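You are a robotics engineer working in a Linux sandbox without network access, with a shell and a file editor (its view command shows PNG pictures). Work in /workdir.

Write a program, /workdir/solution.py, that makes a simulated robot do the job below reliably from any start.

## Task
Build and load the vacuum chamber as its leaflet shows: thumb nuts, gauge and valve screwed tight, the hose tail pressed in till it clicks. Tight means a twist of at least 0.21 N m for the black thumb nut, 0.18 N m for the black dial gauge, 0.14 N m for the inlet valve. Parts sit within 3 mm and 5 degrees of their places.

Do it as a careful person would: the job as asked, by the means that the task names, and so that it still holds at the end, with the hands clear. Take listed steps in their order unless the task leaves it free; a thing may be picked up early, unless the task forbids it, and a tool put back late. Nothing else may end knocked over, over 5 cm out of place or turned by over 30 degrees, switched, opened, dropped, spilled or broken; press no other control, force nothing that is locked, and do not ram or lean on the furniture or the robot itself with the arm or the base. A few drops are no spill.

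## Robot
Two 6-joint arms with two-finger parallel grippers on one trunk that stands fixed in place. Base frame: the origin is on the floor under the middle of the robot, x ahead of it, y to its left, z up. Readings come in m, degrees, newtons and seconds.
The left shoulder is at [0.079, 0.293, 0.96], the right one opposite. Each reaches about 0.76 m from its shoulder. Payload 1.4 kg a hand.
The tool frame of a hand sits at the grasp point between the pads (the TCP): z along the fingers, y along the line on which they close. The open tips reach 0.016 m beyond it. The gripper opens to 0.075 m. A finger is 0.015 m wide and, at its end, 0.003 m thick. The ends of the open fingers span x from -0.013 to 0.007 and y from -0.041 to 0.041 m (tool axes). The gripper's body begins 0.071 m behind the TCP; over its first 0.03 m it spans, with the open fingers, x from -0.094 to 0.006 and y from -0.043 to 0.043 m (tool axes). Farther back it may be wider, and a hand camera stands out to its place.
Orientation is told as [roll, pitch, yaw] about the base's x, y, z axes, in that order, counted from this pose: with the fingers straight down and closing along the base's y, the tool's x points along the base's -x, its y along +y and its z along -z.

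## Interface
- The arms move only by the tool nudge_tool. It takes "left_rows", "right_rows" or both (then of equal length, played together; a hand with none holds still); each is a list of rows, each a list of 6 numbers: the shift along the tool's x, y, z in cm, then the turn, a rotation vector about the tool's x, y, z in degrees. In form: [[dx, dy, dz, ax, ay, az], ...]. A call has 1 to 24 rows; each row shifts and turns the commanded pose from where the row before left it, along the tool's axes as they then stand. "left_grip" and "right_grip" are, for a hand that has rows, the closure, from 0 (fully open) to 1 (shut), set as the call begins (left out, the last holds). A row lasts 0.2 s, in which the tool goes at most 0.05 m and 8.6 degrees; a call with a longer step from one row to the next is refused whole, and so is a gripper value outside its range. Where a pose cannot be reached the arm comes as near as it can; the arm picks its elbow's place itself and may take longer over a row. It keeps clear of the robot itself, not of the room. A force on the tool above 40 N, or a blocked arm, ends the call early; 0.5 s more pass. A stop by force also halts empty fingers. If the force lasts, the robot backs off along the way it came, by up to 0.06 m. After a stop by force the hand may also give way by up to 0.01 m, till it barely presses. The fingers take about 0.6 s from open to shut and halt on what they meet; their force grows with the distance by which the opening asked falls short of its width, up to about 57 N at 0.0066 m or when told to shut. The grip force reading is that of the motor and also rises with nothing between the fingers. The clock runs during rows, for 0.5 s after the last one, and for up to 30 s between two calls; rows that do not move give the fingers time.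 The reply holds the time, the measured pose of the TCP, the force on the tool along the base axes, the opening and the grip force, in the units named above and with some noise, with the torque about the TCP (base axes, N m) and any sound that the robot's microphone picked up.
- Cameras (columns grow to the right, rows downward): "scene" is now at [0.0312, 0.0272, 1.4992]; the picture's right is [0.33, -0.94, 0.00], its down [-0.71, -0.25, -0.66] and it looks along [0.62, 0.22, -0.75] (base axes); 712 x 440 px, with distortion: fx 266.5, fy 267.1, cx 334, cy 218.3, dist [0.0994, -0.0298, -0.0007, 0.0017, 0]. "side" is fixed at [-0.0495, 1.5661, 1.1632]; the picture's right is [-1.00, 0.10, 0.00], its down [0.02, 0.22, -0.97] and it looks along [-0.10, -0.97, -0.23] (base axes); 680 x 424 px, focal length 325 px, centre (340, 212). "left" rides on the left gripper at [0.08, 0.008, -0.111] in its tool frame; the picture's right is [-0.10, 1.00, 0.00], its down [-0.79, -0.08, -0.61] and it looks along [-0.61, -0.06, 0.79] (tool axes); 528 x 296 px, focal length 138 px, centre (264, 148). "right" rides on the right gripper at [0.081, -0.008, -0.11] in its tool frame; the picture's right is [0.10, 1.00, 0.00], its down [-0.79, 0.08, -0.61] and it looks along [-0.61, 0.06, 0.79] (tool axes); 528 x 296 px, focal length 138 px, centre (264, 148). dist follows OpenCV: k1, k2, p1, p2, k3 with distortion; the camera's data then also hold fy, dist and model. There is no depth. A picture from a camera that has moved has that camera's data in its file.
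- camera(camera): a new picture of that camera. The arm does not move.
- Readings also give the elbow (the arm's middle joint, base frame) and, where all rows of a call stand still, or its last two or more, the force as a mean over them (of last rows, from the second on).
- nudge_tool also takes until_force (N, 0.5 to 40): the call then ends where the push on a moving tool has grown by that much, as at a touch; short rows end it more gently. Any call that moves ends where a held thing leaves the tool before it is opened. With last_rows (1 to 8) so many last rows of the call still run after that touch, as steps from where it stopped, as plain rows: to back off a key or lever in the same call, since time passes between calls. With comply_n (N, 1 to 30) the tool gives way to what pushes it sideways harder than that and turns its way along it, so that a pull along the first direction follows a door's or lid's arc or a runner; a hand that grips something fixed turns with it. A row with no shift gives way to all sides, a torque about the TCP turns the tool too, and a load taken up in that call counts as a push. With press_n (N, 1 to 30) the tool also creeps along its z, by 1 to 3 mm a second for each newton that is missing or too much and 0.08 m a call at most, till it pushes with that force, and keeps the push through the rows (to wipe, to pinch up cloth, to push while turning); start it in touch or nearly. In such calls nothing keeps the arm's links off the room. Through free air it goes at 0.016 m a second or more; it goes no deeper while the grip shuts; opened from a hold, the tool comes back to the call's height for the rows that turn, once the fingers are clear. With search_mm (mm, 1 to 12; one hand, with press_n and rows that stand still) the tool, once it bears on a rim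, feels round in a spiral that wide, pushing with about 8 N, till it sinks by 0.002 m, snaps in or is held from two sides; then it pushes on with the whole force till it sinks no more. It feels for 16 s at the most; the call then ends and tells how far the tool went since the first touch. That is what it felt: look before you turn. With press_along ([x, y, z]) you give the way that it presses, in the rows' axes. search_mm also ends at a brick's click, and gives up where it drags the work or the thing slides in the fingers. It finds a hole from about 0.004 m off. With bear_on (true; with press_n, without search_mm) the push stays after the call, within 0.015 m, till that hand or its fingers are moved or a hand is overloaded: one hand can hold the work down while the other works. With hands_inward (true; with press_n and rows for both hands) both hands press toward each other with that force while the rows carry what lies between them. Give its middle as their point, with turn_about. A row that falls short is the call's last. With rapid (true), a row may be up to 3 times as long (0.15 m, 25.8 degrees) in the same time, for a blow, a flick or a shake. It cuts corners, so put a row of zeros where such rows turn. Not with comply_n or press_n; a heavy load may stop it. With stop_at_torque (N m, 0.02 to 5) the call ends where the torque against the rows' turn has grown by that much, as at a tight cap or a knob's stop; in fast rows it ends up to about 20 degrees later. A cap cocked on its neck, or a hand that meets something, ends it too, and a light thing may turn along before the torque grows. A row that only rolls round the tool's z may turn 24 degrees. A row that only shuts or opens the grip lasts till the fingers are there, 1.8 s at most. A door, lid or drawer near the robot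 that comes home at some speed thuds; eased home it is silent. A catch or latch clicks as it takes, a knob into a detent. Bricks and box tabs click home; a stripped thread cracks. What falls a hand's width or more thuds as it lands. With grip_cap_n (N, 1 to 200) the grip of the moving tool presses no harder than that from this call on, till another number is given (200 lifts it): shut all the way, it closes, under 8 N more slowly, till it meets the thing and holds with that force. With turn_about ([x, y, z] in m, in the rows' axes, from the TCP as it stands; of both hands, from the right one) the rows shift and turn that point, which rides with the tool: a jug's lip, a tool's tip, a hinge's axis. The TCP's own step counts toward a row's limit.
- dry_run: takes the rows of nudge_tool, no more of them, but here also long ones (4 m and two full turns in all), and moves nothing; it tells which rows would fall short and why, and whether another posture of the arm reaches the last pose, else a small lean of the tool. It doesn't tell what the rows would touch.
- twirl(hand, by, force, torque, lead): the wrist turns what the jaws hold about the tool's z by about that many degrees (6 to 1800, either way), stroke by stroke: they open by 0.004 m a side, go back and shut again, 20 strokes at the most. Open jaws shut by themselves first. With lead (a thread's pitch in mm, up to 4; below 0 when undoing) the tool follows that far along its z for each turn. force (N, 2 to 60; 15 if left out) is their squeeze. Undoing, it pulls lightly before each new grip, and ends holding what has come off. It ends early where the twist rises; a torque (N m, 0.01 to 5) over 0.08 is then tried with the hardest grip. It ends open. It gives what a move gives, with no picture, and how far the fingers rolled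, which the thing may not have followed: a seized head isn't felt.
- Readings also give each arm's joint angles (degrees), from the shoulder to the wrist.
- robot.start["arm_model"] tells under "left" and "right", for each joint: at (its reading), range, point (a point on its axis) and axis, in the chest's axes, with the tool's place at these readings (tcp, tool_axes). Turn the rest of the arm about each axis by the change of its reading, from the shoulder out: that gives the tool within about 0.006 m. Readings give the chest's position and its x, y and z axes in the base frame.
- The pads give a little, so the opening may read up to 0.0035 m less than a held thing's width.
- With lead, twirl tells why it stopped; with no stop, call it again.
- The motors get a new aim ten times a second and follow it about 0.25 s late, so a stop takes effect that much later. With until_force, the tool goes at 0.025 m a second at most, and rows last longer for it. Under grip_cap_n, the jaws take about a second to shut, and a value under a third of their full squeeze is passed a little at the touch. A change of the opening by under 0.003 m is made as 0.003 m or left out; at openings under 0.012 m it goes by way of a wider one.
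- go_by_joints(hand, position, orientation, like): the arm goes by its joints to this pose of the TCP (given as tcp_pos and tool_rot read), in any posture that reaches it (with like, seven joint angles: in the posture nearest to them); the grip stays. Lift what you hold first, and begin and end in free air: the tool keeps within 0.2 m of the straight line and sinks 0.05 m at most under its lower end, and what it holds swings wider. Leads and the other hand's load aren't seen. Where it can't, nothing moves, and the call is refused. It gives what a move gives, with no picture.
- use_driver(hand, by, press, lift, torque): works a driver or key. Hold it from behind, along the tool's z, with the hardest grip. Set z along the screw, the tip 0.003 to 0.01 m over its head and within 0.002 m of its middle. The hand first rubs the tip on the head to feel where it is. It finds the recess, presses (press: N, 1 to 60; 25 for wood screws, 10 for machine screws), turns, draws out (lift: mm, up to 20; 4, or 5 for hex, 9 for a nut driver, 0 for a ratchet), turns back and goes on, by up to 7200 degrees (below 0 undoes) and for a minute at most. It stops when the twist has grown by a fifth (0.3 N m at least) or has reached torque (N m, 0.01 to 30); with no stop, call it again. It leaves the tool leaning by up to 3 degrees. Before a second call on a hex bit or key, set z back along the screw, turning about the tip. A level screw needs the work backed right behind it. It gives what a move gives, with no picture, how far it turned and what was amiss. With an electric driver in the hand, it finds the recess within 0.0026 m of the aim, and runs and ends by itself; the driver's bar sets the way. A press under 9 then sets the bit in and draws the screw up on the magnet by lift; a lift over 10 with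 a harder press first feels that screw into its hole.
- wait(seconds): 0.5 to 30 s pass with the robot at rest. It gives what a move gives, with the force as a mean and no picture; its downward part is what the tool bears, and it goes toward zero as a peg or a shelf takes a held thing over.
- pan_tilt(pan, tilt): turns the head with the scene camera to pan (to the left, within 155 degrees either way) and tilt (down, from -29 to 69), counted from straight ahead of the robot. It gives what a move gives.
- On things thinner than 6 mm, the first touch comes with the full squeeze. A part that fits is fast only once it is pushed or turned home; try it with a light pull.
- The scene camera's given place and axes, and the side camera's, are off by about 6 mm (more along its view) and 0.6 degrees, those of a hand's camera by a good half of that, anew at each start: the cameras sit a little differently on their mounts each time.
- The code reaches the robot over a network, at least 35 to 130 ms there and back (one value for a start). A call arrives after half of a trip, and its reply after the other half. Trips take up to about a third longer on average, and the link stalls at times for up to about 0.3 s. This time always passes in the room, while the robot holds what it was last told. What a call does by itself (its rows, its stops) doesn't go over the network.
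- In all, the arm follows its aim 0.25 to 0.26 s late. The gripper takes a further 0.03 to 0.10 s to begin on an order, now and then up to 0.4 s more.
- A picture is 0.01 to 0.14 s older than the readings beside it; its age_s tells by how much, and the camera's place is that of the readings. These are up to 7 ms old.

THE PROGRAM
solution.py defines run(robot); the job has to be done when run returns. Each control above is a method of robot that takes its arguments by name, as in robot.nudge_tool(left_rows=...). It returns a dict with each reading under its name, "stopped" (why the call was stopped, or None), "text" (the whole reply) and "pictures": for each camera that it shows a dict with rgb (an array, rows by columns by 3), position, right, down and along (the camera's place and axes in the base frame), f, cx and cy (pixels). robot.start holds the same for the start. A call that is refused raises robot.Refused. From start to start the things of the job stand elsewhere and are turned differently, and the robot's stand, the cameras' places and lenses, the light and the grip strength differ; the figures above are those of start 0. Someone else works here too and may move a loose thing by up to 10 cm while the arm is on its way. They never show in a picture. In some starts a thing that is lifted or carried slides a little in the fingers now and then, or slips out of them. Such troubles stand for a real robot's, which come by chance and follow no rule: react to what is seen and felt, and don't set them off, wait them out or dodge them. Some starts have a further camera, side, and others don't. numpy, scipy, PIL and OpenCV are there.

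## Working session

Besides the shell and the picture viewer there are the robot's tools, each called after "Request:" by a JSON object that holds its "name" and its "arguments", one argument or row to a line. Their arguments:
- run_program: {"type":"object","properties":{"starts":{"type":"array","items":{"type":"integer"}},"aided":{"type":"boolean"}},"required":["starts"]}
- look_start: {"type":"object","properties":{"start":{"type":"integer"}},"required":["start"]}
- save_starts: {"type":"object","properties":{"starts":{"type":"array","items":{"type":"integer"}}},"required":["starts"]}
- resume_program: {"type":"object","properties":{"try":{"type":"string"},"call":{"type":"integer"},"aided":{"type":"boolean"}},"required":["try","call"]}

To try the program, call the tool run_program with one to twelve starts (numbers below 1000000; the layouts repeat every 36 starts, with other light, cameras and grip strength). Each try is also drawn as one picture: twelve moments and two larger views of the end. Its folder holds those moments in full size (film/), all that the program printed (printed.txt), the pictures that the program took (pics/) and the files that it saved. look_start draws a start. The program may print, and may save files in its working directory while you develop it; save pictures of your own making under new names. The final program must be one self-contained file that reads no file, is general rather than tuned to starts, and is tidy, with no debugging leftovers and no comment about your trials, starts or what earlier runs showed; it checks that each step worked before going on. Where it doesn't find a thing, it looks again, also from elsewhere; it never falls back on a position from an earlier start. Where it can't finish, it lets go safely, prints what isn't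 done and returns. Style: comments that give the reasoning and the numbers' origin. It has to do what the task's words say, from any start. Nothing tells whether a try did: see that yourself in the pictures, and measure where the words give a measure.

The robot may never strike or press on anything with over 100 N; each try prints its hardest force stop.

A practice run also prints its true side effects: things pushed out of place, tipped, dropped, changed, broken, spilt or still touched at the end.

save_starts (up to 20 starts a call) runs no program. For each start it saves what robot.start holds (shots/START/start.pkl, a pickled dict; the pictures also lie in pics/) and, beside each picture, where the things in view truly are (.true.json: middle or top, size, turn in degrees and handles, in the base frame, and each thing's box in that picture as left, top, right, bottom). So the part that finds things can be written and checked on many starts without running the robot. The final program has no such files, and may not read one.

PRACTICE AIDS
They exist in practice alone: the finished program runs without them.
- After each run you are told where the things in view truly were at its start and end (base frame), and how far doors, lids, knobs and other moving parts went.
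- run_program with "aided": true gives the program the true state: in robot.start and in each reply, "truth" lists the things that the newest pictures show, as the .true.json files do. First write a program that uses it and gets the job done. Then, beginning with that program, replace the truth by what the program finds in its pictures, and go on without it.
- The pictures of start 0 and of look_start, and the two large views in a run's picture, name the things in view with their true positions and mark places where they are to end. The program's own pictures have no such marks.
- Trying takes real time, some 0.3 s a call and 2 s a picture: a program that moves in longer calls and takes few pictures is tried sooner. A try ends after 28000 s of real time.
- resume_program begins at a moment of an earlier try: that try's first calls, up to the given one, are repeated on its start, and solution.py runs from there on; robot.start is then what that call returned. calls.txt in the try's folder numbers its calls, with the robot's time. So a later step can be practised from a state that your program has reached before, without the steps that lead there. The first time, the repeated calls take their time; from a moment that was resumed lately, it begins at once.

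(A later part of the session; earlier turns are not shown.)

```bash
cd /workdir && ls && wc -l src/*.py && cat src/a_geometry.py src/d_arm.py
```

```text
backups
build.py
dev
pics
runs
shots
solution.py
src
start0
   170 src/a_geometry.py
   164 src/b_shapes.py
   209 src/c_vision.py
   337 src/d_arm.py
   156 src/e_calibration.py
   138 src/f_parts.py
   144 src/g_finding.py
   145 src/h_planning.py
   163 src/i_cell.py
   104 src/j_grips.py
   327 src/k_handling.py
   157 src/l_arranging.py
   134 src/m_screwing.py
    89 src/n_job.py
  2437 total
import copy
import itertools

import cv2
import numpy as np
from scipy.spatial import ConvexHull, cKDTree
from scipy.spatial.distance import cdist
from scipy.spatial.transform import Rotation

MM = 1e-3
DEG = np.pi / 180
EX, EY, EZ = np.eye(3)
FINGERS_DOWN = np.diag([-1.0, 1.0, -1.0])  # tool axes at roll = pitch = yaw = 0


class Failed(Exception):
    """A step, or one attempt at it, did not work out."""


# ---------------------------------------------------------------------------
# Poses: 4 x 4 matrices, in metres and radians; most helpers also take stacks.
# ---------------------------------------------------------------------------

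def pose(rotation=None, at=(0, 0, 0)):
    T = np.eye(4)
    if rotation is not None:
        T[:3, :3] = rotation
    T[:3, 3] = at
    return T


def inverse(T):
    out = np.zeros_like(T)
    out[..., :3, :3] = np.swapaxes(T[..., :3, :3], -1, -2)
    out[..., :3, 3] = -np.einsum("...ji,...j->...i", T[..., :3, :3], T[..., :3, 3])
    out[..., 3, 3] = 1
    return out


def apply(T, points):
    return np.asarray(points, float) @ T[:3, :3].T + T[:3, 3]


def turn(vector):
    return cv2.Rodrigues(np.asarray(vector, float))[0]


def turn_vector(rotation):
    return Rotation.from_matrix(rotation[..., :3, :3]).as_rotvec()


def flat(x=0.0, y=0.0, z=0.0, yaw=0.0):
    return pose(turn(yaw * EZ), (x, y, z))


def nudged(x):
    """The pose for a small shift x[:3] and turn x[3:]."""
    return pose(turn(x[3:]), x[:3])


def shifted(T, by):
    return pose(T[:3, :3], T[:3, 3] + by)


def yaw_of(T):
    return np.arctan2(T[1, 0] - T[0, 1], T[0, 0] + T[1, 1])


def tilt_of(T):
    return np.arccos(np.clip(T[2, 2], -1, 1))


def wrapped(angle, period=2 * np.pi):
    return (angle + period / 2) % period - period / 2


def norm(v):
    return np.sqrt(np.sum(np.square(v), axis=-1))


def unit(v):
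    return v / (norm(v)[..., None] + 1e-12)


def hand_axes(heading, lean=0.0, roll=0.0):
    """Fingers down, rolled about themselves, then leaned out toward `heading`."""
    return turn(heading * EZ) @ turn(-lean * EY) @ turn(roll * EZ) @ FINGERS_DOWN


# ---------------------------------------------------------------------------
# Kinematics. The lengths are those of robot.start["arm_model"], turned to the
# posture with the upper arm upright, the forearm level and the fingers down.
# ---------------------------------------------------------------------------

JOINTS = [0, 1, 3, 4, 5, 6]  # the third of the seven angles read is a dummy
SQUARE = np.array([0, 0, 90, 90, 90, 0]) * DEG
LOWEST = np.array([-148, -88, 2, -88, 2, -118]) * DEG
HIGHEST = np.array([173, 118, 175, 88, 178, 118]) * DEG
SHOULDER = np.array([0.020, 0, 0])
UPPER_ARM = np.array([0, 0, 0.264])
FOREARM = np.array([0.245, 0, 0.060])
WRIST_DROP = np.array([0, 0, -0.074])
WRIST_TO_TCP = np.array([0.044, 0, 0.1663])  # tool axes


def about(axis, angle):
    """Stack of rotations about base axis 0, 1 or 2."""
    R = np.zeros(np.shape(angle) + (3, 3))
    i, j = (axis + 1) % 3, (axis + 2) % 3
    R[..., axis, axis] = 1
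    R[..., i, i] = R[..., j, j] = np.cos(angle)
    R[..., j, i] = np.sin(angle)
    R[..., i, j] = -R[..., j, i]
    return R


class Chain:
    def __init__(self, side):
        self.sign = 1 if side == "left" else -1
        self.root = np.array([0.06, 0.3 * self.sign, 0.96])

    def frames(self, q):
        """Tool pose, and a point on each joint's axis with its direction."""
        d, s = np.moveaxis(np.asarray(q) - SQUARE, -1, 0), self.sign
        r1 = about(2, -s * d[0])
        r2, r3, r4 = (r1 @ about(1, d[1:k].sum(0)) for k in (2, 3, 4))
        r5 = r4 @ about(0, s * d[4])
        tool = r5 @ about(2, s * d[5]) @ FINGERS_DOWN
        shoulder = self.root + r1 @ SHOULDER
        elbow = shoulder + r2 @ UPPER_ARM
        knuckle = elbow + r3 @ FOREARM
        wrist = knuckle + r4 @ WRIST_DROP
        T = np.zeros(d.shape[1:] + (4, 4))
        T[..., :3, :3], T[..., :3, 3], T[..., 3, 3] = tool, wrist + tool @ WRIST_TO_TCP, 1
        points = np.stack([self.root + 0 * wrist, shoulder, elbow, knuckle, wrist, wrist], -2)
        axes = np.stack([-s * r1[..., 2], r1[..., 1], r1[..., 1], r1[..., 1],
                         s * r4[..., 0], s * r5[..., 2]], -2)
        return T, points, axes

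    def tool(self, q):
        return self.frames(q)[0]

    def jacobian(self, q, point=(0, 0, 0)):
        """Shift of a point (tool axes) and turn of the tool, per joint angle."""
        T, points, axes = self.frames(q)
        return np.vstack([np.cross(axes, apply(T, point) - points).T, axes.T])

    def solve(self, T):
        """Elbow-up joint angles for tool poses; NaN where the arm is too short."""
        s = self.sign
        wrist = T[..., :3, 3] - T[..., :3, :3] @ WRIST_TO_TCP - self.root
        heading = np.arctan2(wrist[..., 1], wrist[..., 0])
        M = about(2, -heading) @ T[..., :3, :3] @ FINGERS_DOWN
        pitch = np.arctan2(M[..., 0, 2], M[..., 2, 2])
        out = norm(wrist[..., :2]) - SHOULDER[0] - WRIST_DROP[2] * np.sin(pitch)
        up = wrist[..., 2] - WRIST_DROP[2] * np.cos(pitch)
        a, b, c = UPPER_ARM[2], norm(FOREARM), np.hypot(out, up)
        with np.errstate(invalid="ignore"):
            q2 = np.arctan2(out, up) - np.arccos((a * a + c * c - b * b) / (2 * a * c))
            q3 = np.arccos((c * c - a * a - b * b) / (2 * a * b)) - np.arctan2(FOREARM[0], FOREARM[2])
        return SQUARE + np.stack([-s * heading, q2, q3, pitch - q2 - q3,
                                  -s * np.arcsin(np.clip(M[..., 1, 2], -1, 1)),
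                                  s * np.arctan2(M[..., 1, 0], M[..., 1, 1])], -1)

    def wrist_load(self, q):
        """Torque of the hand's weight (about 1.1 kg) on the three wrist joints."""
        T, points, axes = self.frames(q)
        middle = T[..., :3, 3] + T[..., :3, :3] @ np.array([-0.028, 0, -0.125])
        torque = np.sum(axes * np.cross(middle[..., None, :] - points, -11 * EZ), -1)
        return torque * np.array([0, 0, 0, 1, 1, 1])


# ---------------------------------------------------------------------------
# One arm: its true pose, and moves that allow for its soft, sticky joints.
# A joint is a spring with dry friction: it trails its aim by a fixed angle while
# it slides and stands still inside that band. So the rows are worked out in joint
# space, with the aim led by that angle, and end with the aim in the band's middle.
# ---------------------------------------------------------------------------

TRAIL = np.array([0.55, 1.45, 1.05, 1.25, 1.0, 0.8]) * DEG  # aim minus reading, sliding
DRAG = np.array([0.2, 0.2, 0.2, 1.0, 1.0, 1.0])  # viscous lag, in rows
STIFFNESS = np.array([80.0, 80, 80, 10, 10, 10])  # N m / rad
FLEX = np.array([0, 0, 0, 0.35, 0.6, 0.6]) * DEG  # bend past the encoder, per N m
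WEIGHTS = {"tube": 2.1, "lid": 3.5, "sinker": 1.2, "gauge": 1.0, "valve": 0.8}  # N, felt at the wrist
FULL_OPENING = 75 * MM
ROW_SHIFT, ROW_TURN, CALL_ROWS = 0.049, 8.4 * DEG, 24  # just inside the limits of nudge_tool


class Link:
    """The robot's calls, keeping the newest readings."""

    def __init__(self, robot):
        self.robot, self.readings = robot, dict(robot.start)

    def call(self, name, **arguments):
        try:
            reply = getattr(self.robot, name)(**arguments)
        except self.robot.Refused as refusal:
            raise Failed(f"{name} was refused: {refusal}") from None
        self.readings.update(reply)
        return reply


class Arm:
    def __init__(self, link, side):
        self.link, self.side, self.chain, self.as_read = link, side, Chain(side), Chain(side)
        self.offsets = np.zeros(6)  # true minus read joint angles; see Calibration
        self.aim = self.read()
        self.mount = inverse(self.chain.tool(self.aim)) @ View(link.readings["pictures"][side]).T
        self.friction = np.column_stack([np.zeros(6), TRAIL])  # per joint: middle and half width of its band
        self.doubt = np.tile(np.diag([0.4 * DEG, 0.15 * DEG]) ** 2, (6, 1, 1))
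        self.kick = np.full((6, 2), 1.3) * TRAIL[:, None]  # pulse that just frees a joint, each way
        self.closure, self.held, self.grasp = 0.0, None, None
        self.corrections = {}  # by kind of anchor: the last one that its camera needed
        self.in_hand = self.as_taken = np.eye(4)  # the held part in the tool's axes: now, and when gripped

    def reading(self, name):
        return np.array(self.link.readings[f"{self.side}_{name}"])

    def read(self):
        """The angles are read to 0.1 degrees and the TCP to 0.1 mm; together they give about 0.03."""
        q = self.reading("joint angles")[JOINTS] * DEG
        T, J = self.as_read.tool(q), self.as_read.jacobian(q)
        axes = Rotation.from_euler("xyz", self.reading("tool_rot"), degrees=True).as_matrix() @ FINGERS_DOWN
        miss = np.r_[np.zeros(6), 4 * (self.reading("tcp_pos") - T[:3, 3]), turn_vector(axes @ T[:3, :3].T)]
        return q + np.linalg.lstsq(np.vstack([np.eye(6), 4 * J[:3], J[3:]]), miss, rcond=None)[0]

    def error(self, q):
        return self.offsets + FLEX * self.chain.wrist_load(q)

    @property
    def q(self):
        read = self.read()
        return read + self.error(read)

    @property
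    def tool(self):
        return self.chain.tool(self.q)

    @property
    def opening(self):
        return float(self.reading("opening"))

    def room(self, q):
        """The least angle between true joint angles and the ends of their ranges; -1 if unreachable."""
        read = q - self.offsets
        room = np.minimum(read - LOWEST, HIGHEST - read)
        room[..., 2] -= 20 * DEG  # the elbow is straight at 14 degrees, and of no use near there
        return np.nan_to_num(room.min(-1), nan=-1.0)

    def send(self, aims, **options):
        """Play joint aims as rows, split where a step is too long."""
        aims = np.clip(np.vstack([self.aim, aims]), LOWEST + 0.2 * DEG, HIGHEST - 0.2 * DEG)
        aims[0], aims[:, 2] = self.aim, np.maximum(aims[:, 2], 17 * DEG)
        while True:
            poses = self.chain.tool(aims)
            steps = inverse(poses[:-1]) @ poses[1:]
            counts = np.ceil(np.maximum(norm(steps[:, :3, 3]) / ROW_SHIFT, norm(turn_vector(steps)) / ROW_TURN))
            if counts.max() <= 1:
                break
            aims = np.vstack([aims[0]] + [np.linspace(a, b, max(int(n), 1) + 1)[1:]
                                          for a, b, n in zip(aims, aims[1:], counts)])
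        rows = np.column_stack([steps[:, :3, 3] * 100, turn_vector(steps) / DEG]).tolist()
        for first in range(0, len(rows), CALL_ROWS):
            reply = self.link.call("nudge_tool", **{f"{self.side}_rows": rows[first:first + CALL_ROWS],
                                                    f"{self.side}_grip": self.closure}, **options)
            if reply["stopped"] or "out of reach" in reply["text"]:
                self.aim = self.read()  # after a stop the robot aims at where the arm stands
                if not reply["stopped"]:
                    self.link.call("go_by_joints", hand=self.side, position=self.reading("tcp_pos").tolist(),
                                   orientation=self.reading("tool_rot").tolist(),
                                   like=self.reading("joint angles").tolist())
                raise Failed(f"the {self.side} arm was stopped: {reply['stopped'] or 'out of reach'}")
        self.aim = aims[-1]

    def bearing(self, q):
        """How far the joints give under the weight of what the hand holds."""
        if not self.held:
            return np.zeros(6)
        middle = apply(self.in_hand, self.held.corners.mean(0))
        return self.chain.jacobian(q, middle)[2] * WEIGHTS.get(self.held.kind, 0) / STIFFNESS

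    def neutral(self, read):
        """The aim that lies in the middle of the joints' bands at these readings."""
        return read + self.friction[:, 0] + self.bearing(read)

    def follow(self, path, push=None, at=(0, 0, 0), hold=2, wait=0, learn=True, **options):
        """Run along true joint angles, one a row.

        `push` is a wrench (tool on work, at a point of the tool) to build up on the way and keep,
        or several, spread evenly over the rows. `wait` rows come first, for the fingers.
        """
        start = self.read()
        path = np.vstack([start, path - self.error(np.asarray(path))])
        still = np.abs(path - start).max(0) < 0.1 * DEG
        path[:, still] = start[still]
        steps = np.diff(path, axis=0)
        speed = np.vstack([0 * start, (steps[:-1] + steps[1:]) / 2, 0 * start])
        way = np.zeros_like(path)
        for k in range(len(steps)):
            moving = np.clip(steps[k] / (0.03 * DEG), -1, 1)
            way[k + 1] = np.where(np.abs(moving) < 1, np.clip(way[k] + moving, -1, 1), moving)
        way[0] = way[1]
        aims = np.array([self.neutral(q) for q in path]) + self.friction[:, 1] * way + DRAG * speed
        aims = np.vstack([aims] + [aims[-1]] * hold)
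        if push is not None:
            knots = np.array(push if np.ndim(push) == 2 else (np.zeros(6), push))
            rows = np.linspace(0, len(knots) - 1, len(aims))
            wrenches = np.column_stack([np.interp(rows, range(len(knots)), part) for part in knots.T])
            reads = [*path, *[path[-1]] * hold]
            aims = aims + [w @ self.chain.jacobian(q, at) / STIFFNESS for q, w in zip(reads, wrenches)]
        else:
            aims = np.vstack([aims, self.neutral(path[-1])])
        self.send(np.vstack([*[self.aim] * wait, aims]), **options)
        if push is not None or not learn:
            return
        end = self.read()
        slid = (np.sum(steps[-4:] * way[-1], 0) > 0.2 * DEG) & (np.abs(end - start) > 0.15 * DEG)
        self.learn(path[-1] - end, way[-1], slid & (np.abs(way[-1]) == 1))

    def learn(self, short, way, slid):
        """Kalman update of each joint's band from how far it fell short; the band drifts with posture."""
        self.doubt[:, 0, 0] += (0.1 * DEG) ** 2
        for j in np.flatnonzero(slid):
            h = np.array([1, way[j]])
            gain = self.doubt[j] @ h / (h @ self.doubt[j] @ h + (0.15 * DEG) ** 2)
            self.friction[j] += gain * np.clip(short[j], -2 * DEG, 2 * DEG)
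            self.doubt[j] -= np.outer(gain, h @ self.doubt[j])

    def timed(self, path, pace):
        """Rows along a joint path with a soft start and stop; `pace` is metres per row."""
        poses = self.chain.tool(path)
        steps = inverse(poses[:-1]) @ poses[1:]
        length = np.r_[0, np.cumsum(np.maximum(norm(steps[:, :3, 3]), 0.3 * norm(turn_vector(steps))) + 1e-9)]
        count = int(length[-1] / pace) + 2
        speed = np.minimum(np.minimum(np.arange(count) + 1, count - np.arange(count)), 3.0)
        at = np.cumsum(speed) / speed.sum() * length[-1]
        return np.column_stack([np.interp(at, length, joint) for joint in path.T])

    def line(self, goal, start=None, count=12):
        """Joint angles along the straight way of the tool to a pose."""
        start = self.tool if start is None else start
        share = np.linspace(0, 1, count)[:, None]
        poses = np.tile(np.eye(4), (count, 1, 1))
        poses[:, :3, 3] = start[:3, 3] + share * (goal[:3, 3] - start[:3, 3])
        poses[:, :3, :3] = start[:3, :3] @ Rotation.from_rotvec(share * turn_vector(inverse(start) @ goal)).as_matrix()
        return self.chain.solve(poses)

    def move(self, goal, pace=0.008, **options):
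        path = self.line(goal)
        if np.isnan(path).any() or self.room(path[-1]) < -0.5 * DEG:
            raise Failed(f"out of the {self.side} arm's reach")
        self.follow(self.timed(path, pace), **options)

    def rise(self, by):
        """Straight up, as far as the arm reaches. Far out the shoulder sticks hardest, so the height is checked."""
        goal = shifted(self.tool, by * EZ)
        for _ in range(3):
            path = self.line(goal)
            path = path[np.cumprod(self.room(path) > min(0, self.room(path[0]) - DEG)) > 0]
            if len(path) > 1 and goal[2, 3] - self.tool[2, 3] > min(5 * MM, by / 3):
                self.follow(self.timed(path, 0.008))

    def rest(self, rows=1):
        """Put the aim in the middle of the bands where the arm stands: it then presses on nothing."""
        self.send([self.neutral(self.read())] * rows)

    def set_opening(self, opening):
        """The fingers go there as the next move begins."""
        self.closure = float(np.clip(1 - opening / FULL_OPENING, 0, 1))

    def grip(self, opening, rows=4, **options):
        self.set_opening(opening)
        self.send([self.aim] * rows, **options)

    def swung(self, q, point, height):
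        """Joint angles with a point of the tool brought to a height by the shoulder alone."""
        q = q.copy()
        for _ in range(3):
            q[1] += (height - apply(self.chain.tool(q), point)[2]) / self.chain.jacobian(q, point)[2, 1]
        return q

    def sink(self, point, height, tries=4):
        """Lower a point of the tool by the shoulder alone: the other joints stay stuck, so the way is known.

        In free air, what it falls short by tells the shoulder's friction here and now. With that
        known, a last sink (tries = 0) presses with about 0.4 N for each millimetre it is kept from.
        """
        for _ in range(max(tries, 1)):
            start = self.q
            end = self.swung(start, point, height)
            if end[1] - start[1] < 0.12 * DEG:
                return
            self.follow(self.timed(np.linspace(start, end, 5), 0.004), learn=False)
            if tries:
                self.friction[1, 0] += 0.85 * np.clip(end[1] - self.q[1], -DEG, DEG)
                note("      sank", (end[1] - start[1]) / DEG, (end[1] - self.q[1]) / DEG, self.friction[1] / DEG)  #dev

    def landing_miss(self, frame, goal):
        """Shift (x, y) and yaw from where sinking would bring a frame of the tool to `goal`."""
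        landed = self.chain.tool(self.swung(self.q, frame[:3, 3], goal[2, 3])) @ frame
        return np.r_[goal[:2, 3] - landed[:2, 3], turn_vector(goal @ inverse(landed))[2]]

    def jog(self, frame, miss, lever, least, peck_to=None):
        """One small step of a frame of the tool by `miss`; yaw counts as much as it moves a point at `lever`.

        The big joints jump by millimetres when they break free. The wrist's joints, given
        one-row pulses, step by about 0.45 of what the pulse has over their breakaway.
        With `peck_to` the shoulder lifts the tool a little for the step and then lets it down toward that height.
        """
        before, size = self.read(), 3 if lever else 2
        J = self.chain.jacobian(self.q, frame[:3, 3])[[0, 1, 5]] * [[1], [1], [lever]]
        joints = max(([3, 4, 5][:size], [3, 0, 5][:size], [2, 4, 5][:size]),
                     key=lambda some: abs(np.linalg.det(J[:size, some])) * (4 if some[:2] == [3, 4] else 1))
        want, pulse = np.zeros(6), np.zeros(6)
        want[joints] = np.linalg.solve(J[:size, joints], (miss * [1, 1, lever])[:size])
        joints = [j for j in joints if norm(J[:, j] * want[j]) > least]
        for j in joints:
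            pulse[j] = np.sign(want[j]) * (self.kick[j, int(want[j] > 0)] + 2.0 * min(abs(want[j]), DEG))
        middle, after = self.neutral(before), np.clip(want, -0.5 * DEG, 0.5 * DEG)
        if peck_to:
            down = self.swung(self.q + want, frame[:3, 3], peck_to)[1] - self.q[1]
            shoulder = (self.friction[1, 1] * np.array([-1, -1, -1, 0, 1, 1, 1, 1, 0])
                        + np.r_[np.array([-0.5, -0.5, -0.4, 0]) * DEG, down * np.array([0.3, 0.7, 1, 1, 0.5])])
            self.send(middle + np.outer(shoulder, np.eye(6)[1]) + [0 * pulse, 0 * pulse, pulse, *[after] * 6])
        else:
            self.send([middle + pulse, middle + after])
        moved = self.read() - before
        for j in joints:
            short = min(abs(want[j]), DEG) - moved[j] * np.sign(want[j])
            stuck = abs(moved[j]) < 0.06 * DEG
            self.kick[j, int(want[j] > 0)] += np.clip(0.8 * short + 0.1 * DEG * stuck, -0.4 * DEG, 0.4 * DEG)
        self.kick = np.clip(self.kick, 0.3 * TRAIL[:, None], 2.5 * TRAIL[:, None])

    def slide(self, point, by, force):
        """Shift a point of the tool a little, by the shoulder and the wrist, while it presses with `force`."""
        q, step, joints = self.q, np.zeros(6), [1, 3, 4]
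        step[joints] = np.linalg.solve(self.chain.jacobian(q, point)[:3, joints], by)
        self.follow(np.linspace(q, q + step, 7)[1:], push=[np.r_[force, 0, 0, 0]] * 2, at=point, hold=1)

    def trim(self, frame, goal, within, lever=0.0, tries=6):
        """Bring the landing miss under `within`."""
        for _ in range(tries):
            miss = self.landing_miss(frame, goal)
            if norm(miss * [1, 1, lever]) < within:
                return
            self.jog(frame, miss, lever, within / 2)

    def hover(self, frame, goal, height):
        """The tool's pose from which sinking by `height` brings a frame of the tool to `goal`."""
        q = self.chain.solve(goal @ inverse(frame))
        if self.room(q) < -0.5 * DEG:
            raise Failed(f"out of the {self.side} arm's reach")
        return self.chain.tool(self.swung(q, frame[:3, 3], goal[2, 3] + height))

    def look(self):
        view = View(self.link.call("camera", camera=self.side)["pictures"][self.side])
        view.arm, view.read, view.opening = self, self.read(), self.opening
        self.locate(view)
        for hull in hand_hulls(view.opening):
            view.cover(apply(inverse(self.mount), hull))
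        return view

    def locate(self, view):
        view.tool = self.chain.tool(view.read + self.error(view.read))
        view.T = view.tool @ self.mount


# The finger in the tool's axes (mm), measured with both hands' cameras: at each z the
# x of its back edge and its thickness. Its front face is at x = 6, its pad is flat.
FINGER = np.array([(14.5, -9.8, 1.9), (8, -15.8, 3.1), (0, -21.6, 4.6), (-10, -28.1, 6.2),
                   (-25, -37.2, 12.4), (-45, -50.9, 20.8), (-71, -94, 24)])
FINGER_FRONT, FINGER_END = 6.0, 15.4
PAD_THICKNESS = 0.9  # the fingers look that much farther out than the opening reads
DARK = (-1, 0, 0)


def finger_outline(opening):
    wires, pad = [], opening / MM / 2 + PAD_THICKNESS
    for side in (1, -1):
        if pad > 10:
            wires.append(Wire([(x, side * pad, z) for z, x, _ in FINGER[:6]], (0, side, 0), DARK))
        wires.append(Wire([(FINGER_FRONT, side * (pad + t), z) for z, _, t in FINGER[:6]], (0, -side, 0), DARK))
        wires.append(Wire([(FINGER_FRONT, side * (pad + y), FINGER_END) for y in (0.3, 1.5)], -EZ, DARK))
    return wires


def hand_hulls(opening):
    """Convex pieces of the hand that stand in its own camera's picture."""
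    pad = opening / MM / 2 + PAD_THICKNESS
    hulls = [list(itertools.product((-94, 8), (-46, 46), (-71, -100))),
             list(itertools.product((-80, 20), (-36, 36), (-85, -135)))]
    for side, first in itertools.product((1, -1), range(len(FINGER) - 1)):
        hulls.append([(x, side * (pad + y), z + (z > 10)) for z, back, thick in FINGER[first:first + 2]
                      for x, y in ((back, 0), (FINGER_FRONT, 0), (FINGER_FRONT, thick))])
    return [np.array(hull, float) * MM for hull in hulls]


def hand_solids(opening, sign):
    """The hand as it hides things from other cameras, in the tool's axes."""
    sideways, pad = pose(turn(-90 * DEG * EX)), opening / MM / 2 + PAD_THICKNESS
    solids = [box((-95, 9), (-45, 45), (-100, -70)), Round(33, (-220, -100), at=(-44, 0)),
              box((68, 106), (8 * sign - 22, 8 * sign + 22), (-138, -100)), box((0, 70), (-10, 18), (-128, -112))]
    for (z0, back0, _), (z1, back1, thick) in ((FINGER[0], FINGER[3]), (FINGER[3], FINGER[5]), (FINGER[5], FINGER[6])):
        corners = [(back0 - 1, -z0 - 1.5), (FINGER_FRONT + 1, -z0 - 1.5), (FINGER_FRONT + 1, -z1), (back1 - 1, -z1)]
        solids += [Prism(corners, y, frame=sideways) for y in ((pad, pad + thick), (-pad - thick, -pad))]
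    return solids
```

```bash
cd /workdir && cat src/k_handling.py
```

```text
# ---------------------------------------------------------------------------
# Handling: taking a part, bringing it over its place under both hands' cameras, setting it in.
# ---------------------------------------------------------------------------

SQUEEZE = {"ring": 8, "washer": 40, "cradle": 20, "black gasket": 20, "red gasket": 20, "blank": 25, "nut": 40,
           "sinker": 35, "gauge": 35, "valve": 35, "tube": 45}  # N; the rest take the full grip
LIFT, HOVER = 26 * MM, 13 * MM
HIDDEN = ("washer", "ring", "nut")  # from the side, a finger covers these


def lifted(T, by):
    return shifted(T, by * EZ)


def nearest_turn(T, like, symmetry):
    """T turned about its own axis, as its symmetry allows, to lie as near as it can to `like`."""
    angle = yaw_of(inverse(T) @ like)
    return T @ flat(yaw=angle - (wrapped(angle, 2 * np.pi / symmetry) if symmetry else 0))


class Handling(Cell):
    def fit(self, views, thing, spread, T=None, reaches=(4, 3, 2, 1.5, 1.5), start=None):
        return Fit(views, thing.solids, thing.T if T is None else T, spread, self.hiding(thing), reaches, start)

    def sight(self, view, thing, T, doubt, rise):
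        """The best fit of a standing part that may lie up to `doubt` beside T, and `rise` mm over or under it."""
        starts, outline = [T], Outline(view, thing.solids, T, self.hiding(thing))
        if len(outline.at) > 5:
            starts.insert(0, shifted(T, outline.best_slide(T, doubt)[0]))
        return max((self.fit([view], thing, (5, 5, rise, 0.4, 0.4, 5), T, (3, 3, 2, 1.5, 1.5)) for T in starts),
                   key=lambda fit: fit.match)

    def set_pose(self, thing, T):
        """Take over a part's place and yaw, for it and all that is built on it or lies on it."""
        change = flat(*T[:2, 3], 0, yaw_of(T)) @ inverse(flat(*thing.T[:2, 3], 0, yaw_of(thing.T)))
        for other in self.things:
            if other is thing or (other.fitted and thing.kind == "base"):
                other.T = change @ other.T

    def find_again(self, thing, arm, doubt=8 * MM, seen=None):
        """Look at a standing part from nearby; returns its pose as this arm reads it, which was `seen` last time."""
        view, correction = self.look(arm), np.eye(4)
        if thing.on_tray:  # a small part's own outline tells its distance poorly
            correction = self.anchored(view, [self.one("tray")] + [t for t in self.things if t.on_tray])
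            fit = self.sight(view, thing, thing.T, doubt, 0.1)
        else:
            fit = self.sight(view, thing, thing.T if seen is None else seen, doubt, 1.2)
        note("  sight", thing.kind, (fit.T[:3, 3] - thing.T[:3, 3]) * 1000, wrapped(yaw_of(fit.T) - yaw_of(thing.T)) / DEG, fit.match, fit.seen)  #dev
        if fit.match < 0.35:
            raise Failed(f"the {thing.kind} is not where it was")
        self.set_pose(thing, fit.T)
        return inverse(correction) @ fit.T

    def reach_for(self, arm, thing, grip, yaw, rise=LIFT, side_room=SIDE_ROOM):
        """Bring the open fingers round a part."""
        held_at = flat(yaw=yaw) @ grip.T
        way = upright_ways(arm, thing.T @ held_at, rise)
        self.make_room(arm, way)
        arm.set_opening(grip.width + 2 * side_room)
        self.go(arm, way[-1])
        T = self.find_again(thing, arm, 25 * MM if thing.kind in PAINT else 10 * MM)
        frame = inverse(held_at) @ pose(at=held_at[:3, 3])  # level, at the TCP
        arm.move(arm.hover(frame, T @ held_at @ frame, 10 * MM), 0.012)
        T = self.find_again(thing, arm, seen=T)
        goal = flat(*T[:3, 3], yaw_of(T)) @ held_at @ frame
        arm.trim(frame, goal, 0.8 * MM)
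        arm.sink(np.zeros(3), goal[2, 3])
        note("  at grasp", (arm.tool[:3, 3] - goal[:3, 3]) * 1000, turn_vector(arm.tool @ frame @ inverse(goal)) / DEG)  #dev
        return flat(*T[:3, 3], yaw_of(T)) @ flat(yaw=yaw)

    def close_on(self, arm, thing, grip):
        arm.grip(0, 7, grip_cap_n=SQUEEZE.get(thing.kind, 200))
        note("  opening", arm.opening * 1000, arm.reading("finger_force"))  #dev
        # The pads give by up to 3.5 mm; a curved wall reads 2 mm thicker than it is.
        if not max(grip.width - 4 * MM, 1 * MM) < arm.opening < grip.width + 4 * MM:
            raise Failed(f"the fingers closed to {arm.opening / MM:.1f} mm on the {thing.kind}")

    def take(self, plan, thing):
        arm, grip = plan.arm, plan.grip
        T = self.reach_for(arm, thing, grip, plan.yaws[0])
        before = arm.tool
        self.close_on(arm, thing, grip)
        # The closing fingers centre the part between them.
        in_hand = inverse(before) @ T
        in_hand[1, 3] = inverse(grip.T)[1, 3]
        arm.held, arm.in_hand, arm.as_taken, arm.grasp, thing.on_tray = thing, in_hand, in_hand, grip, False
        arm.rise(LIFT)
        self.check_hold(arm, [self.look(arm)], anew=True)
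        arm.as_taken = arm.in_hand

    def check_hold(self, arm, views, correction=np.eye(4), anew=False):
        """See how the part sits in the fingers. Between the pads it can only slide, and swing about the line of grip."""
        thing, tool = arm.held, correction @ arm.tool
        if arm.opening < max(1 * MM, arm.grasp.width - 5 * MM):
            raise Failed(f"the {thing.kind} has left the fingers")
        pads = inverse(arm.as_taken) @ pose(hand_axes(0, arm.grasp.lean).T, (0, 0, 10 * MM))
        to_part = np.kron(np.eye(2), pads[:3, :3])
        to_part[:3, 3:] = np.cross(pads[:3, 3], pads[:3, :3].T).T
        spread = to_part * np.array([1.0, 0.5, 1.0, 0.7, 2.5 if anew else 5, 0.7]) * np.repeat([MM, DEG], 3)
        fit = self.fit(views, thing, spread @ spread.T, tool @ arm.as_taken, start=tool @ arm.in_hand)
        change = inverse(pads) @ inverse(tool @ arm.as_taken) @ fit.T @ pads  #dev
        note("    held", change[:3, 3] * 1000, turn_vector(change) / DEG, fit.match, fit.seen, arm.opening * 1000)  #dev
        if fit.match < 0.25:
            raise Failed(f"the {thing.kind} is not seen in the fingers")
        # Against the steel lid a single picture is faint: it has to speak clearly for a change.
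        kept = self.fit(views, thing, [0.01] * 6, tool @ arm.in_hand, (1.5,))
        note("      kept", kept.match)  #dev
        if anew or len(views) > 1 or fit.match > kept.match + 0.15:
            arm.in_hand = inverse(tool) @ fit.T

    # ----- the other hand as a second eye

    def watch(self, worker, postures, points):
        """Put the other hand's camera where it sees these points well, across the worker's line of sight.

        Returns a list of the hands that now watch.
        """
        arm, random, count = self.other(worker), np.random.default_rng(0), 6000
        middle = points.mean(0)
        around_z, up, far, aside, lean, roll = random.uniform(
            [-180 * DEG, 10 * DEG, 0.10, -60 * DEG, 20 * DEG, -25 * DEG],
            [180 * DEG, 50 * DEG, 0.32, 60 * DEG, 85 * DEG, 25 * DEG], (count, 6)).T
        poses = np.tile(np.eye(4), (count, 1, 1))
        poses[:, :3, :3] = about(2, around_z + np.pi + aside) @ about(1, -lean) @ about(2, roll) @ FINGERS_DOWN
        poses[:, :3, 3] = (middle + far[:, None] * (about(2, around_z) @ about(1, -up))[..., 0]
                           - poses[:, :3, :3] @ arm.mount[:3, 3])
        q = np.vstack([arm.q, arm.chain.solve(poses)])
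        stay = np.arange(len(q)) == 0
        able = arm.room(q) > 3 * DEG
        q, stay = q[able], stay[able]
        cameras = arm.chain.tool(q) @ arm.mount
        seen = (points - cameras[:, None, :3, 3]) @ cameras[:, :3, :3]
        slopes = seen[..., :2] / np.maximum(seen[..., 2:], 0.01)
        # The picture spans slopes of 1.9 by 1.07; its own fingers fill the half with y over 0.
        inside = (np.abs(slopes[..., 0]) < 1.7) & (slopes[..., 1] > -0.98) & (slopes[..., 1] < -0.08)
        sight, own_sight = (unit(middle - T[..., :3, 3]) for T in (cameras, worker.chain.tool(postures[0]) @ worker.mount))
        merit = inside.mean(1) ** 2 * norm(np.cross(sight, own_sight)) / (norm(seen.mean(1)) + 0.05) * (1 + 0.3 * stay)
        some = np.argsort(-merit)[:500]
        some = some[Space(arm, self.standing(), worker, postures).clearance(q[some], arm.opening) > 0.015][:80]
        tool = worker.chain.tool(postures[0])
        hiding = [(hand_solids(worker.opening, worker.chain.sign), tool)] + [
            (t.solids, t.T) for t in self.standing() if t.kind in ("base", "lid", "gauge", "valve", "blank", "sinker")
            and norm(t.T[:2, 3] - middle[:2]) < 0.25]
        for k in some:
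            shown = np.ones(len(points), bool)
            for solids, T in hiding:
                there, eye = apply(inverse(T), points), apply(inverse(T), cameras[k, :3, 3])
                for solid in solids:
                    shown &= solid.clear or ~solid.hides(there, eye)
            merit[k] *= shown.mean()
        for k in sorted(some, key=lambda k: -merit[k])[:5]:
            try:
                note("  watch", merit[k], stay[k], (cameras[k, :3, 3] - middle) * 1000)  #dev
                if not stay[k]:
                    self.go(arm, q[k], may_park=False)
                return [arm] if merit[k] > 0.3 else []
            except Failed:
                continue
        return []

    def anchored(self, view, anchors=None):
        """Correct a view's pose so that it shows the chamber, or these things, as known; returns the correction."""
        anchors = anchors or [self.one("base")] + [lid for lid in self.all("lid") if lid.fitted]
        base = anchors[0]
        solids = [solid.moved(inverse(base.T) @ t.T) for t in anchors for solid in t.solids]
        start, others, fits = inverse(view.arm.corrections.get(base.kind, np.eye(4))) @ base.T, self.hiding(*anchors), []
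        for reaches in ((5, 4, 3, 2, 1.5, 1.5), (3, 2, 1.5, 1.5)):
            fits.append(Fit([view], solids, base.T, (3, 3, 3, 0.5, 0.5, 0.5), others, reaches, start))
            start = pose(base.T[:3, :3], fits[0].T[:3, 3])  # the shiny rods can hold a fit at a wrong turn
        fit = max(fits, key=lambda fit: fit.match)
        correction = view.arm.corrections[base.kind] = base.T @ inverse(fit.T) if fit.match > 0.3 else np.eye(4)
        note("    anchor", view.arm.side, (fit.T[:3, 3] - base.T[:3, 3]) * 1000, turn_vector(fit.T @ inverse(base.T)) / DEG, fit.match, fit.seen)  #dev
        view.T = correction @ view.T
        return correction

    def sight_seat(self, arm, seat, views):
        """See how the held part and its seat lie; returns the seat's mouth as the arm reads it."""
        thing, target, base = arm.held, seat.target, self.one("base")
        correction = [self.anchored(view) for view in views][0]
        if target is not base:
            others = self.hiding(target, *[t for t in (base, self.one("lid")) if target.kind in ("rod", "port")])
            fit = Fit(views, target.solids, seat.expected, np.array([1, 1, 0.5, 0.3, 0.3, 1]) * len(views) / 2, others,
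                      (2.5, 2, 1.5, 1.5))
            note("    target", (fit.T[:3, 3] - seat.expected[:3, 3]) * 1000, fit.match, fit.seen)  #dev
            target.T = fit.T if fit.match > 0.3 and fit.seen > 0.6 else target.T
        self.check_hold(arm, views, correction)
        mouth = inverse(correction) @ lifted(target.T @ seat.at, seat.entry)
        return nearest_turn(mouth, arm.tool @ arm.in_hand, thing.symmetry if seat.lever else 0)

    def line_up(self, arm, seat):
        """Bring the held part to a few millimetres over its seat's mouth, and return that."""
        sunk = False
        for _ in range(6):
            mouth = self.sight_seat(arm, seat, [self.look(hand) for hand in seat.eyes])
            miss = arm.landing_miss(arm.in_hand, mouth)
            above = (arm.tool @ arm.in_hand)[2, 3] - mouth[2, 3]
            landed = arm.chain.tool(arm.swung(arm.q, arm.in_hand[:3, 3], mouth[2, 3])) @ arm.in_hand
            askew = tilt_of(inverse(mouth) @ landed)
            note("    miss", miss[:2] * 1000, miss[2] / DEG, "askew", askew / DEG, "above", above * 1000)  #dev
            if norm(miss[:2]) > 6 * MM or abs(miss[2]) > 3 * DEG or askew > 2.5 * DEG or above < 0.5 * MM:
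                arm.move(arm.hover(arm.in_hand, mouth, HOVER), 0.004)
            elif sunk and norm(miss * [1, 1, seat.lever]) < 2 * MM:
                break
            arm.trim(arm.in_hand, mouth, 0.7 * MM, seat.lever)
            arm.sink(arm.in_hand[:3, 3], mouth[2, 3] + 4.5 * MM)
            sunk = True
        return mouth

    # ----- setting in and letting go

    def feel_in(self, arm, seat, mouth, pecks=16):
        """Sink the part into the mouth. While it stands on the rim, peck where the hole most likely is.

        The hole is sought among guesses (x, y, z, yaw). The cameras place it to about 0.4 mm, now and then to 1;
        a single camera is less sure along its line of sight, and there the rim's height tells how far off it was.
        """
        point, depth = arm.in_hand[:3, 3], min(7 * MM, seat.entry - seat.drop)
        random, scale, count = np.random.default_rng(0), np.array([1, 1, seat.lever]), 900
        sight = unit(mouth[:3, 3] - (arm.tool @ arm.mount)[:3, 3]) * (2.0 if len(seat.eyes) == 1 else 0.5)
        guesses = (random.normal(size=(count, 4)) * random.choice([0.4, 0.4, 1.0], (count, 1))
                   + np.outer(random.normal(size=count), np.r_[sight, 0])) * MM
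        holes, rims = guesses[:, [0, 1, 3]] * [1, 1, 0.6 * (seat.lever > 0)], []
        odds, near = np.ones(count), np.exp(-cdist(holes, holes, "sqeuclidean") / (2 * seat.play ** 2))
        arm.trim(arm.in_hand, mouth, max(0.3 * MM, seat.play / 3), seat.lever)
        arm.sink(point, mouth[2, 3] - 5 * MM, 0)
        for _ in range(pecks):
            for _ in range(3):
                under = mouth[2, 3] - (arm.tool @ arm.in_hand)[2, 3]
                rim = np.median(rims) if rims else 0.3 * MM
                if under < rim - (0.7 * MM if rims else 2 * MM):  # it has not come down that far
                    arm.friction[1, 0] += 0.3 * DEG
                elif under < rim + 1 * MM or under > 0.65 * depth:
                    break
                arm.sink(point, mouth[2, 3] - depth - 2 * MM, 0)
            under = mouth[2, 3] - (arm.tool @ arm.in_hand)[2, 3]
            at = -arm.landing_miss(arm.in_hand, mouth) * scale
            note("    under", under * 1000, "at", at * 1000, ((arm.tool @ arm.in_hand) - mouth)[:2, 3] * 1000)  #dev
            if under > 0.65 * depth:
                return True
            rims.append(under)
            odds *= 1 - 0.8 * np.exp(-(norm(holes - at) / seat.play) ** 4)
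            # The wrist and the pads give by about 0.4 mm under a peck.
            level = np.exp(-0.5 * ((np.median(rims[:3]) - 0.3 * MM + guesses[:, 2]) / (0.5 * MM)) ** 2) + 1e-3
            step = holes[np.argmax(near @ (odds * level))] - at
            arm.jog(arm.in_hand, step / np.maximum(scale, 1e-6), seat.lever, 0.2 * MM, mouth[2, 3] - under - 4.5 * MM)
        return False

    def set_in(self, arm, seat):
        for _ in range(3):
            mouth = self.line_up(arm, seat)
            checkpoint(self, "lined up " + arm.held.kind)  #dev
            if seat.drop >= seat.entry:
                arm.trim(arm.in_hand, mouth, 0.3 * MM)
                arm.sink(arm.in_hand[:3, 3], mouth[2, 3])
                break
            if self.feel_in(arm, seat, mouth):
                break
            arm.move(arm.hover(arm.in_hand, mouth, HOVER), 0.004)
        else:
            raise Failed(f"the {arm.held.kind} does not go into its seat")
        goal = lifted(mouth, -seat.entry)
        if seat.entry - seat.drop > 4 * MM:
            down = None if seat.drop else np.r_[-2 * EZ, 0, 0, 0]
            arm.move(lifted(goal, seat.drop) @ inverse(arm.in_hand), 0.003, push=down, at=arm.in_hand[:3, 3])
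            note("    down", ((arm.tool @ arm.in_hand)[:3, 3] - goal[:3, 3]) * 1000, turn_vector(arm.tool @ arm.in_hand @ inverse(goal)) / DEG)  #dev
        return goal

    def let_go(self, arm, T, rise, side_room):
        thing, width = arm.held, arm.grasp.width
        arm.rest()
        arm.grip(width + 2 * side_room, 4)
        thing.T, arm.held = T, None
        arm.rise(rise)

    def on_table(self, thing, T=None):
        """The end of a plan at which a part stands now, or would stand at T."""
        around_it = self.standing() if T is None else self.standing([thing]) + [Thing(thing.kind, T)]
        return thing.T if T is None else T, thing.yaws(), LIFT, SIDE_ROOM, around_it

    def in_seat(self, thing, seat):
        return (lifted(seat.target.T @ seat.at, seat.drop), seat.yaws(thing), seat.rise - seat.drop, seat.side_room,
                self.standing([thing]))

    def fetch(self, plan, thing, seat):
        place = seat.target.T @ seat.at
        arm = plan.arm
        note("PLAN", thing.kind, arm.side, plan.cost, plan.grip.lean / DEG, np.array(plan.yaws) / DEG)  #dev
        self.take(plan, thing)
        checkpoint(self, "took " + thing.kind)  #dev
        mouth = lifted(place @ flat(yaw=plan.yaws[1]), seat.entry)
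        way = upright_ways(arm, mouth @ inverse(arm.in_hand), seat.rise - seat.entry)
        self.make_room(arm, way)
        self.go(arm, way[-1], 0.02)
        foot = apply(mouth, thing.corners[::max(len(thing.corners) // 12, 1)] * [1, 1, 0.3])
        seat.eyes = [arm] + ([] if thing.kind in HIDDEN else self.watch(arm, way, foot))
        mouth = self.sight_seat(arm, seat, [self.look(arm)])
        arm.move(arm.hover(arm.in_hand, mouth, HOVER), 0.006)
        checkpoint(self, "over " + thing.kind)  #dev
        return arm

    def put_in(self, arm, thing, seat):
        goal = self.set_in(arm, seat)
        T = nearest_turn(seat.target.T @ seat.at, arm.tool @ arm.in_hand, thing.symmetry if seat.lever else 0)
        self.let_go(arm, T, max(seat.rise - seat.drop, 0.03), seat.side_room)
        views = [self.look(arm), self.look(self.other(arm))]
        for view in views:
            self.anchored(view)
        fit = self.fit(views, thing, (3, 3, 3, 3, 3, 3))
        note("  SITS", thing.kind, (fit.T[:3, 3] - T[:3, 3]) * 1000, turn_vector(fit.T @ inverse(T)) / DEG, fit.match, fit.seen)  #dev
        thing.fitted = True
        checkpoint(self, "done " + thing.kind)  #dev


class Seat:
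    """Where a part goes: `at` in the target's axes. Heights over that, in mm: `entry`, where it first meets
    what guides it; `rise`, from where it comes straight down; `drop`, where it is let go."""

    def __init__(self, target, at, entry, rise, play, lever=0, drop=0, side_room=4):
        self.target, self.expected, self.at = target, target.T, pose(at=np.array(at) * MM)
        self.entry, self.rise, self.play, self.lever, self.drop, self.side_room = (
            np.array([entry, rise, play, lever, drop, side_room]) * MM)
        self.eyes = []  # the hands whose cameras see it

    def yaws(self, thing):
        return thing.yaws() if self.lever else np.arange(0, 360, 10) * DEG
```

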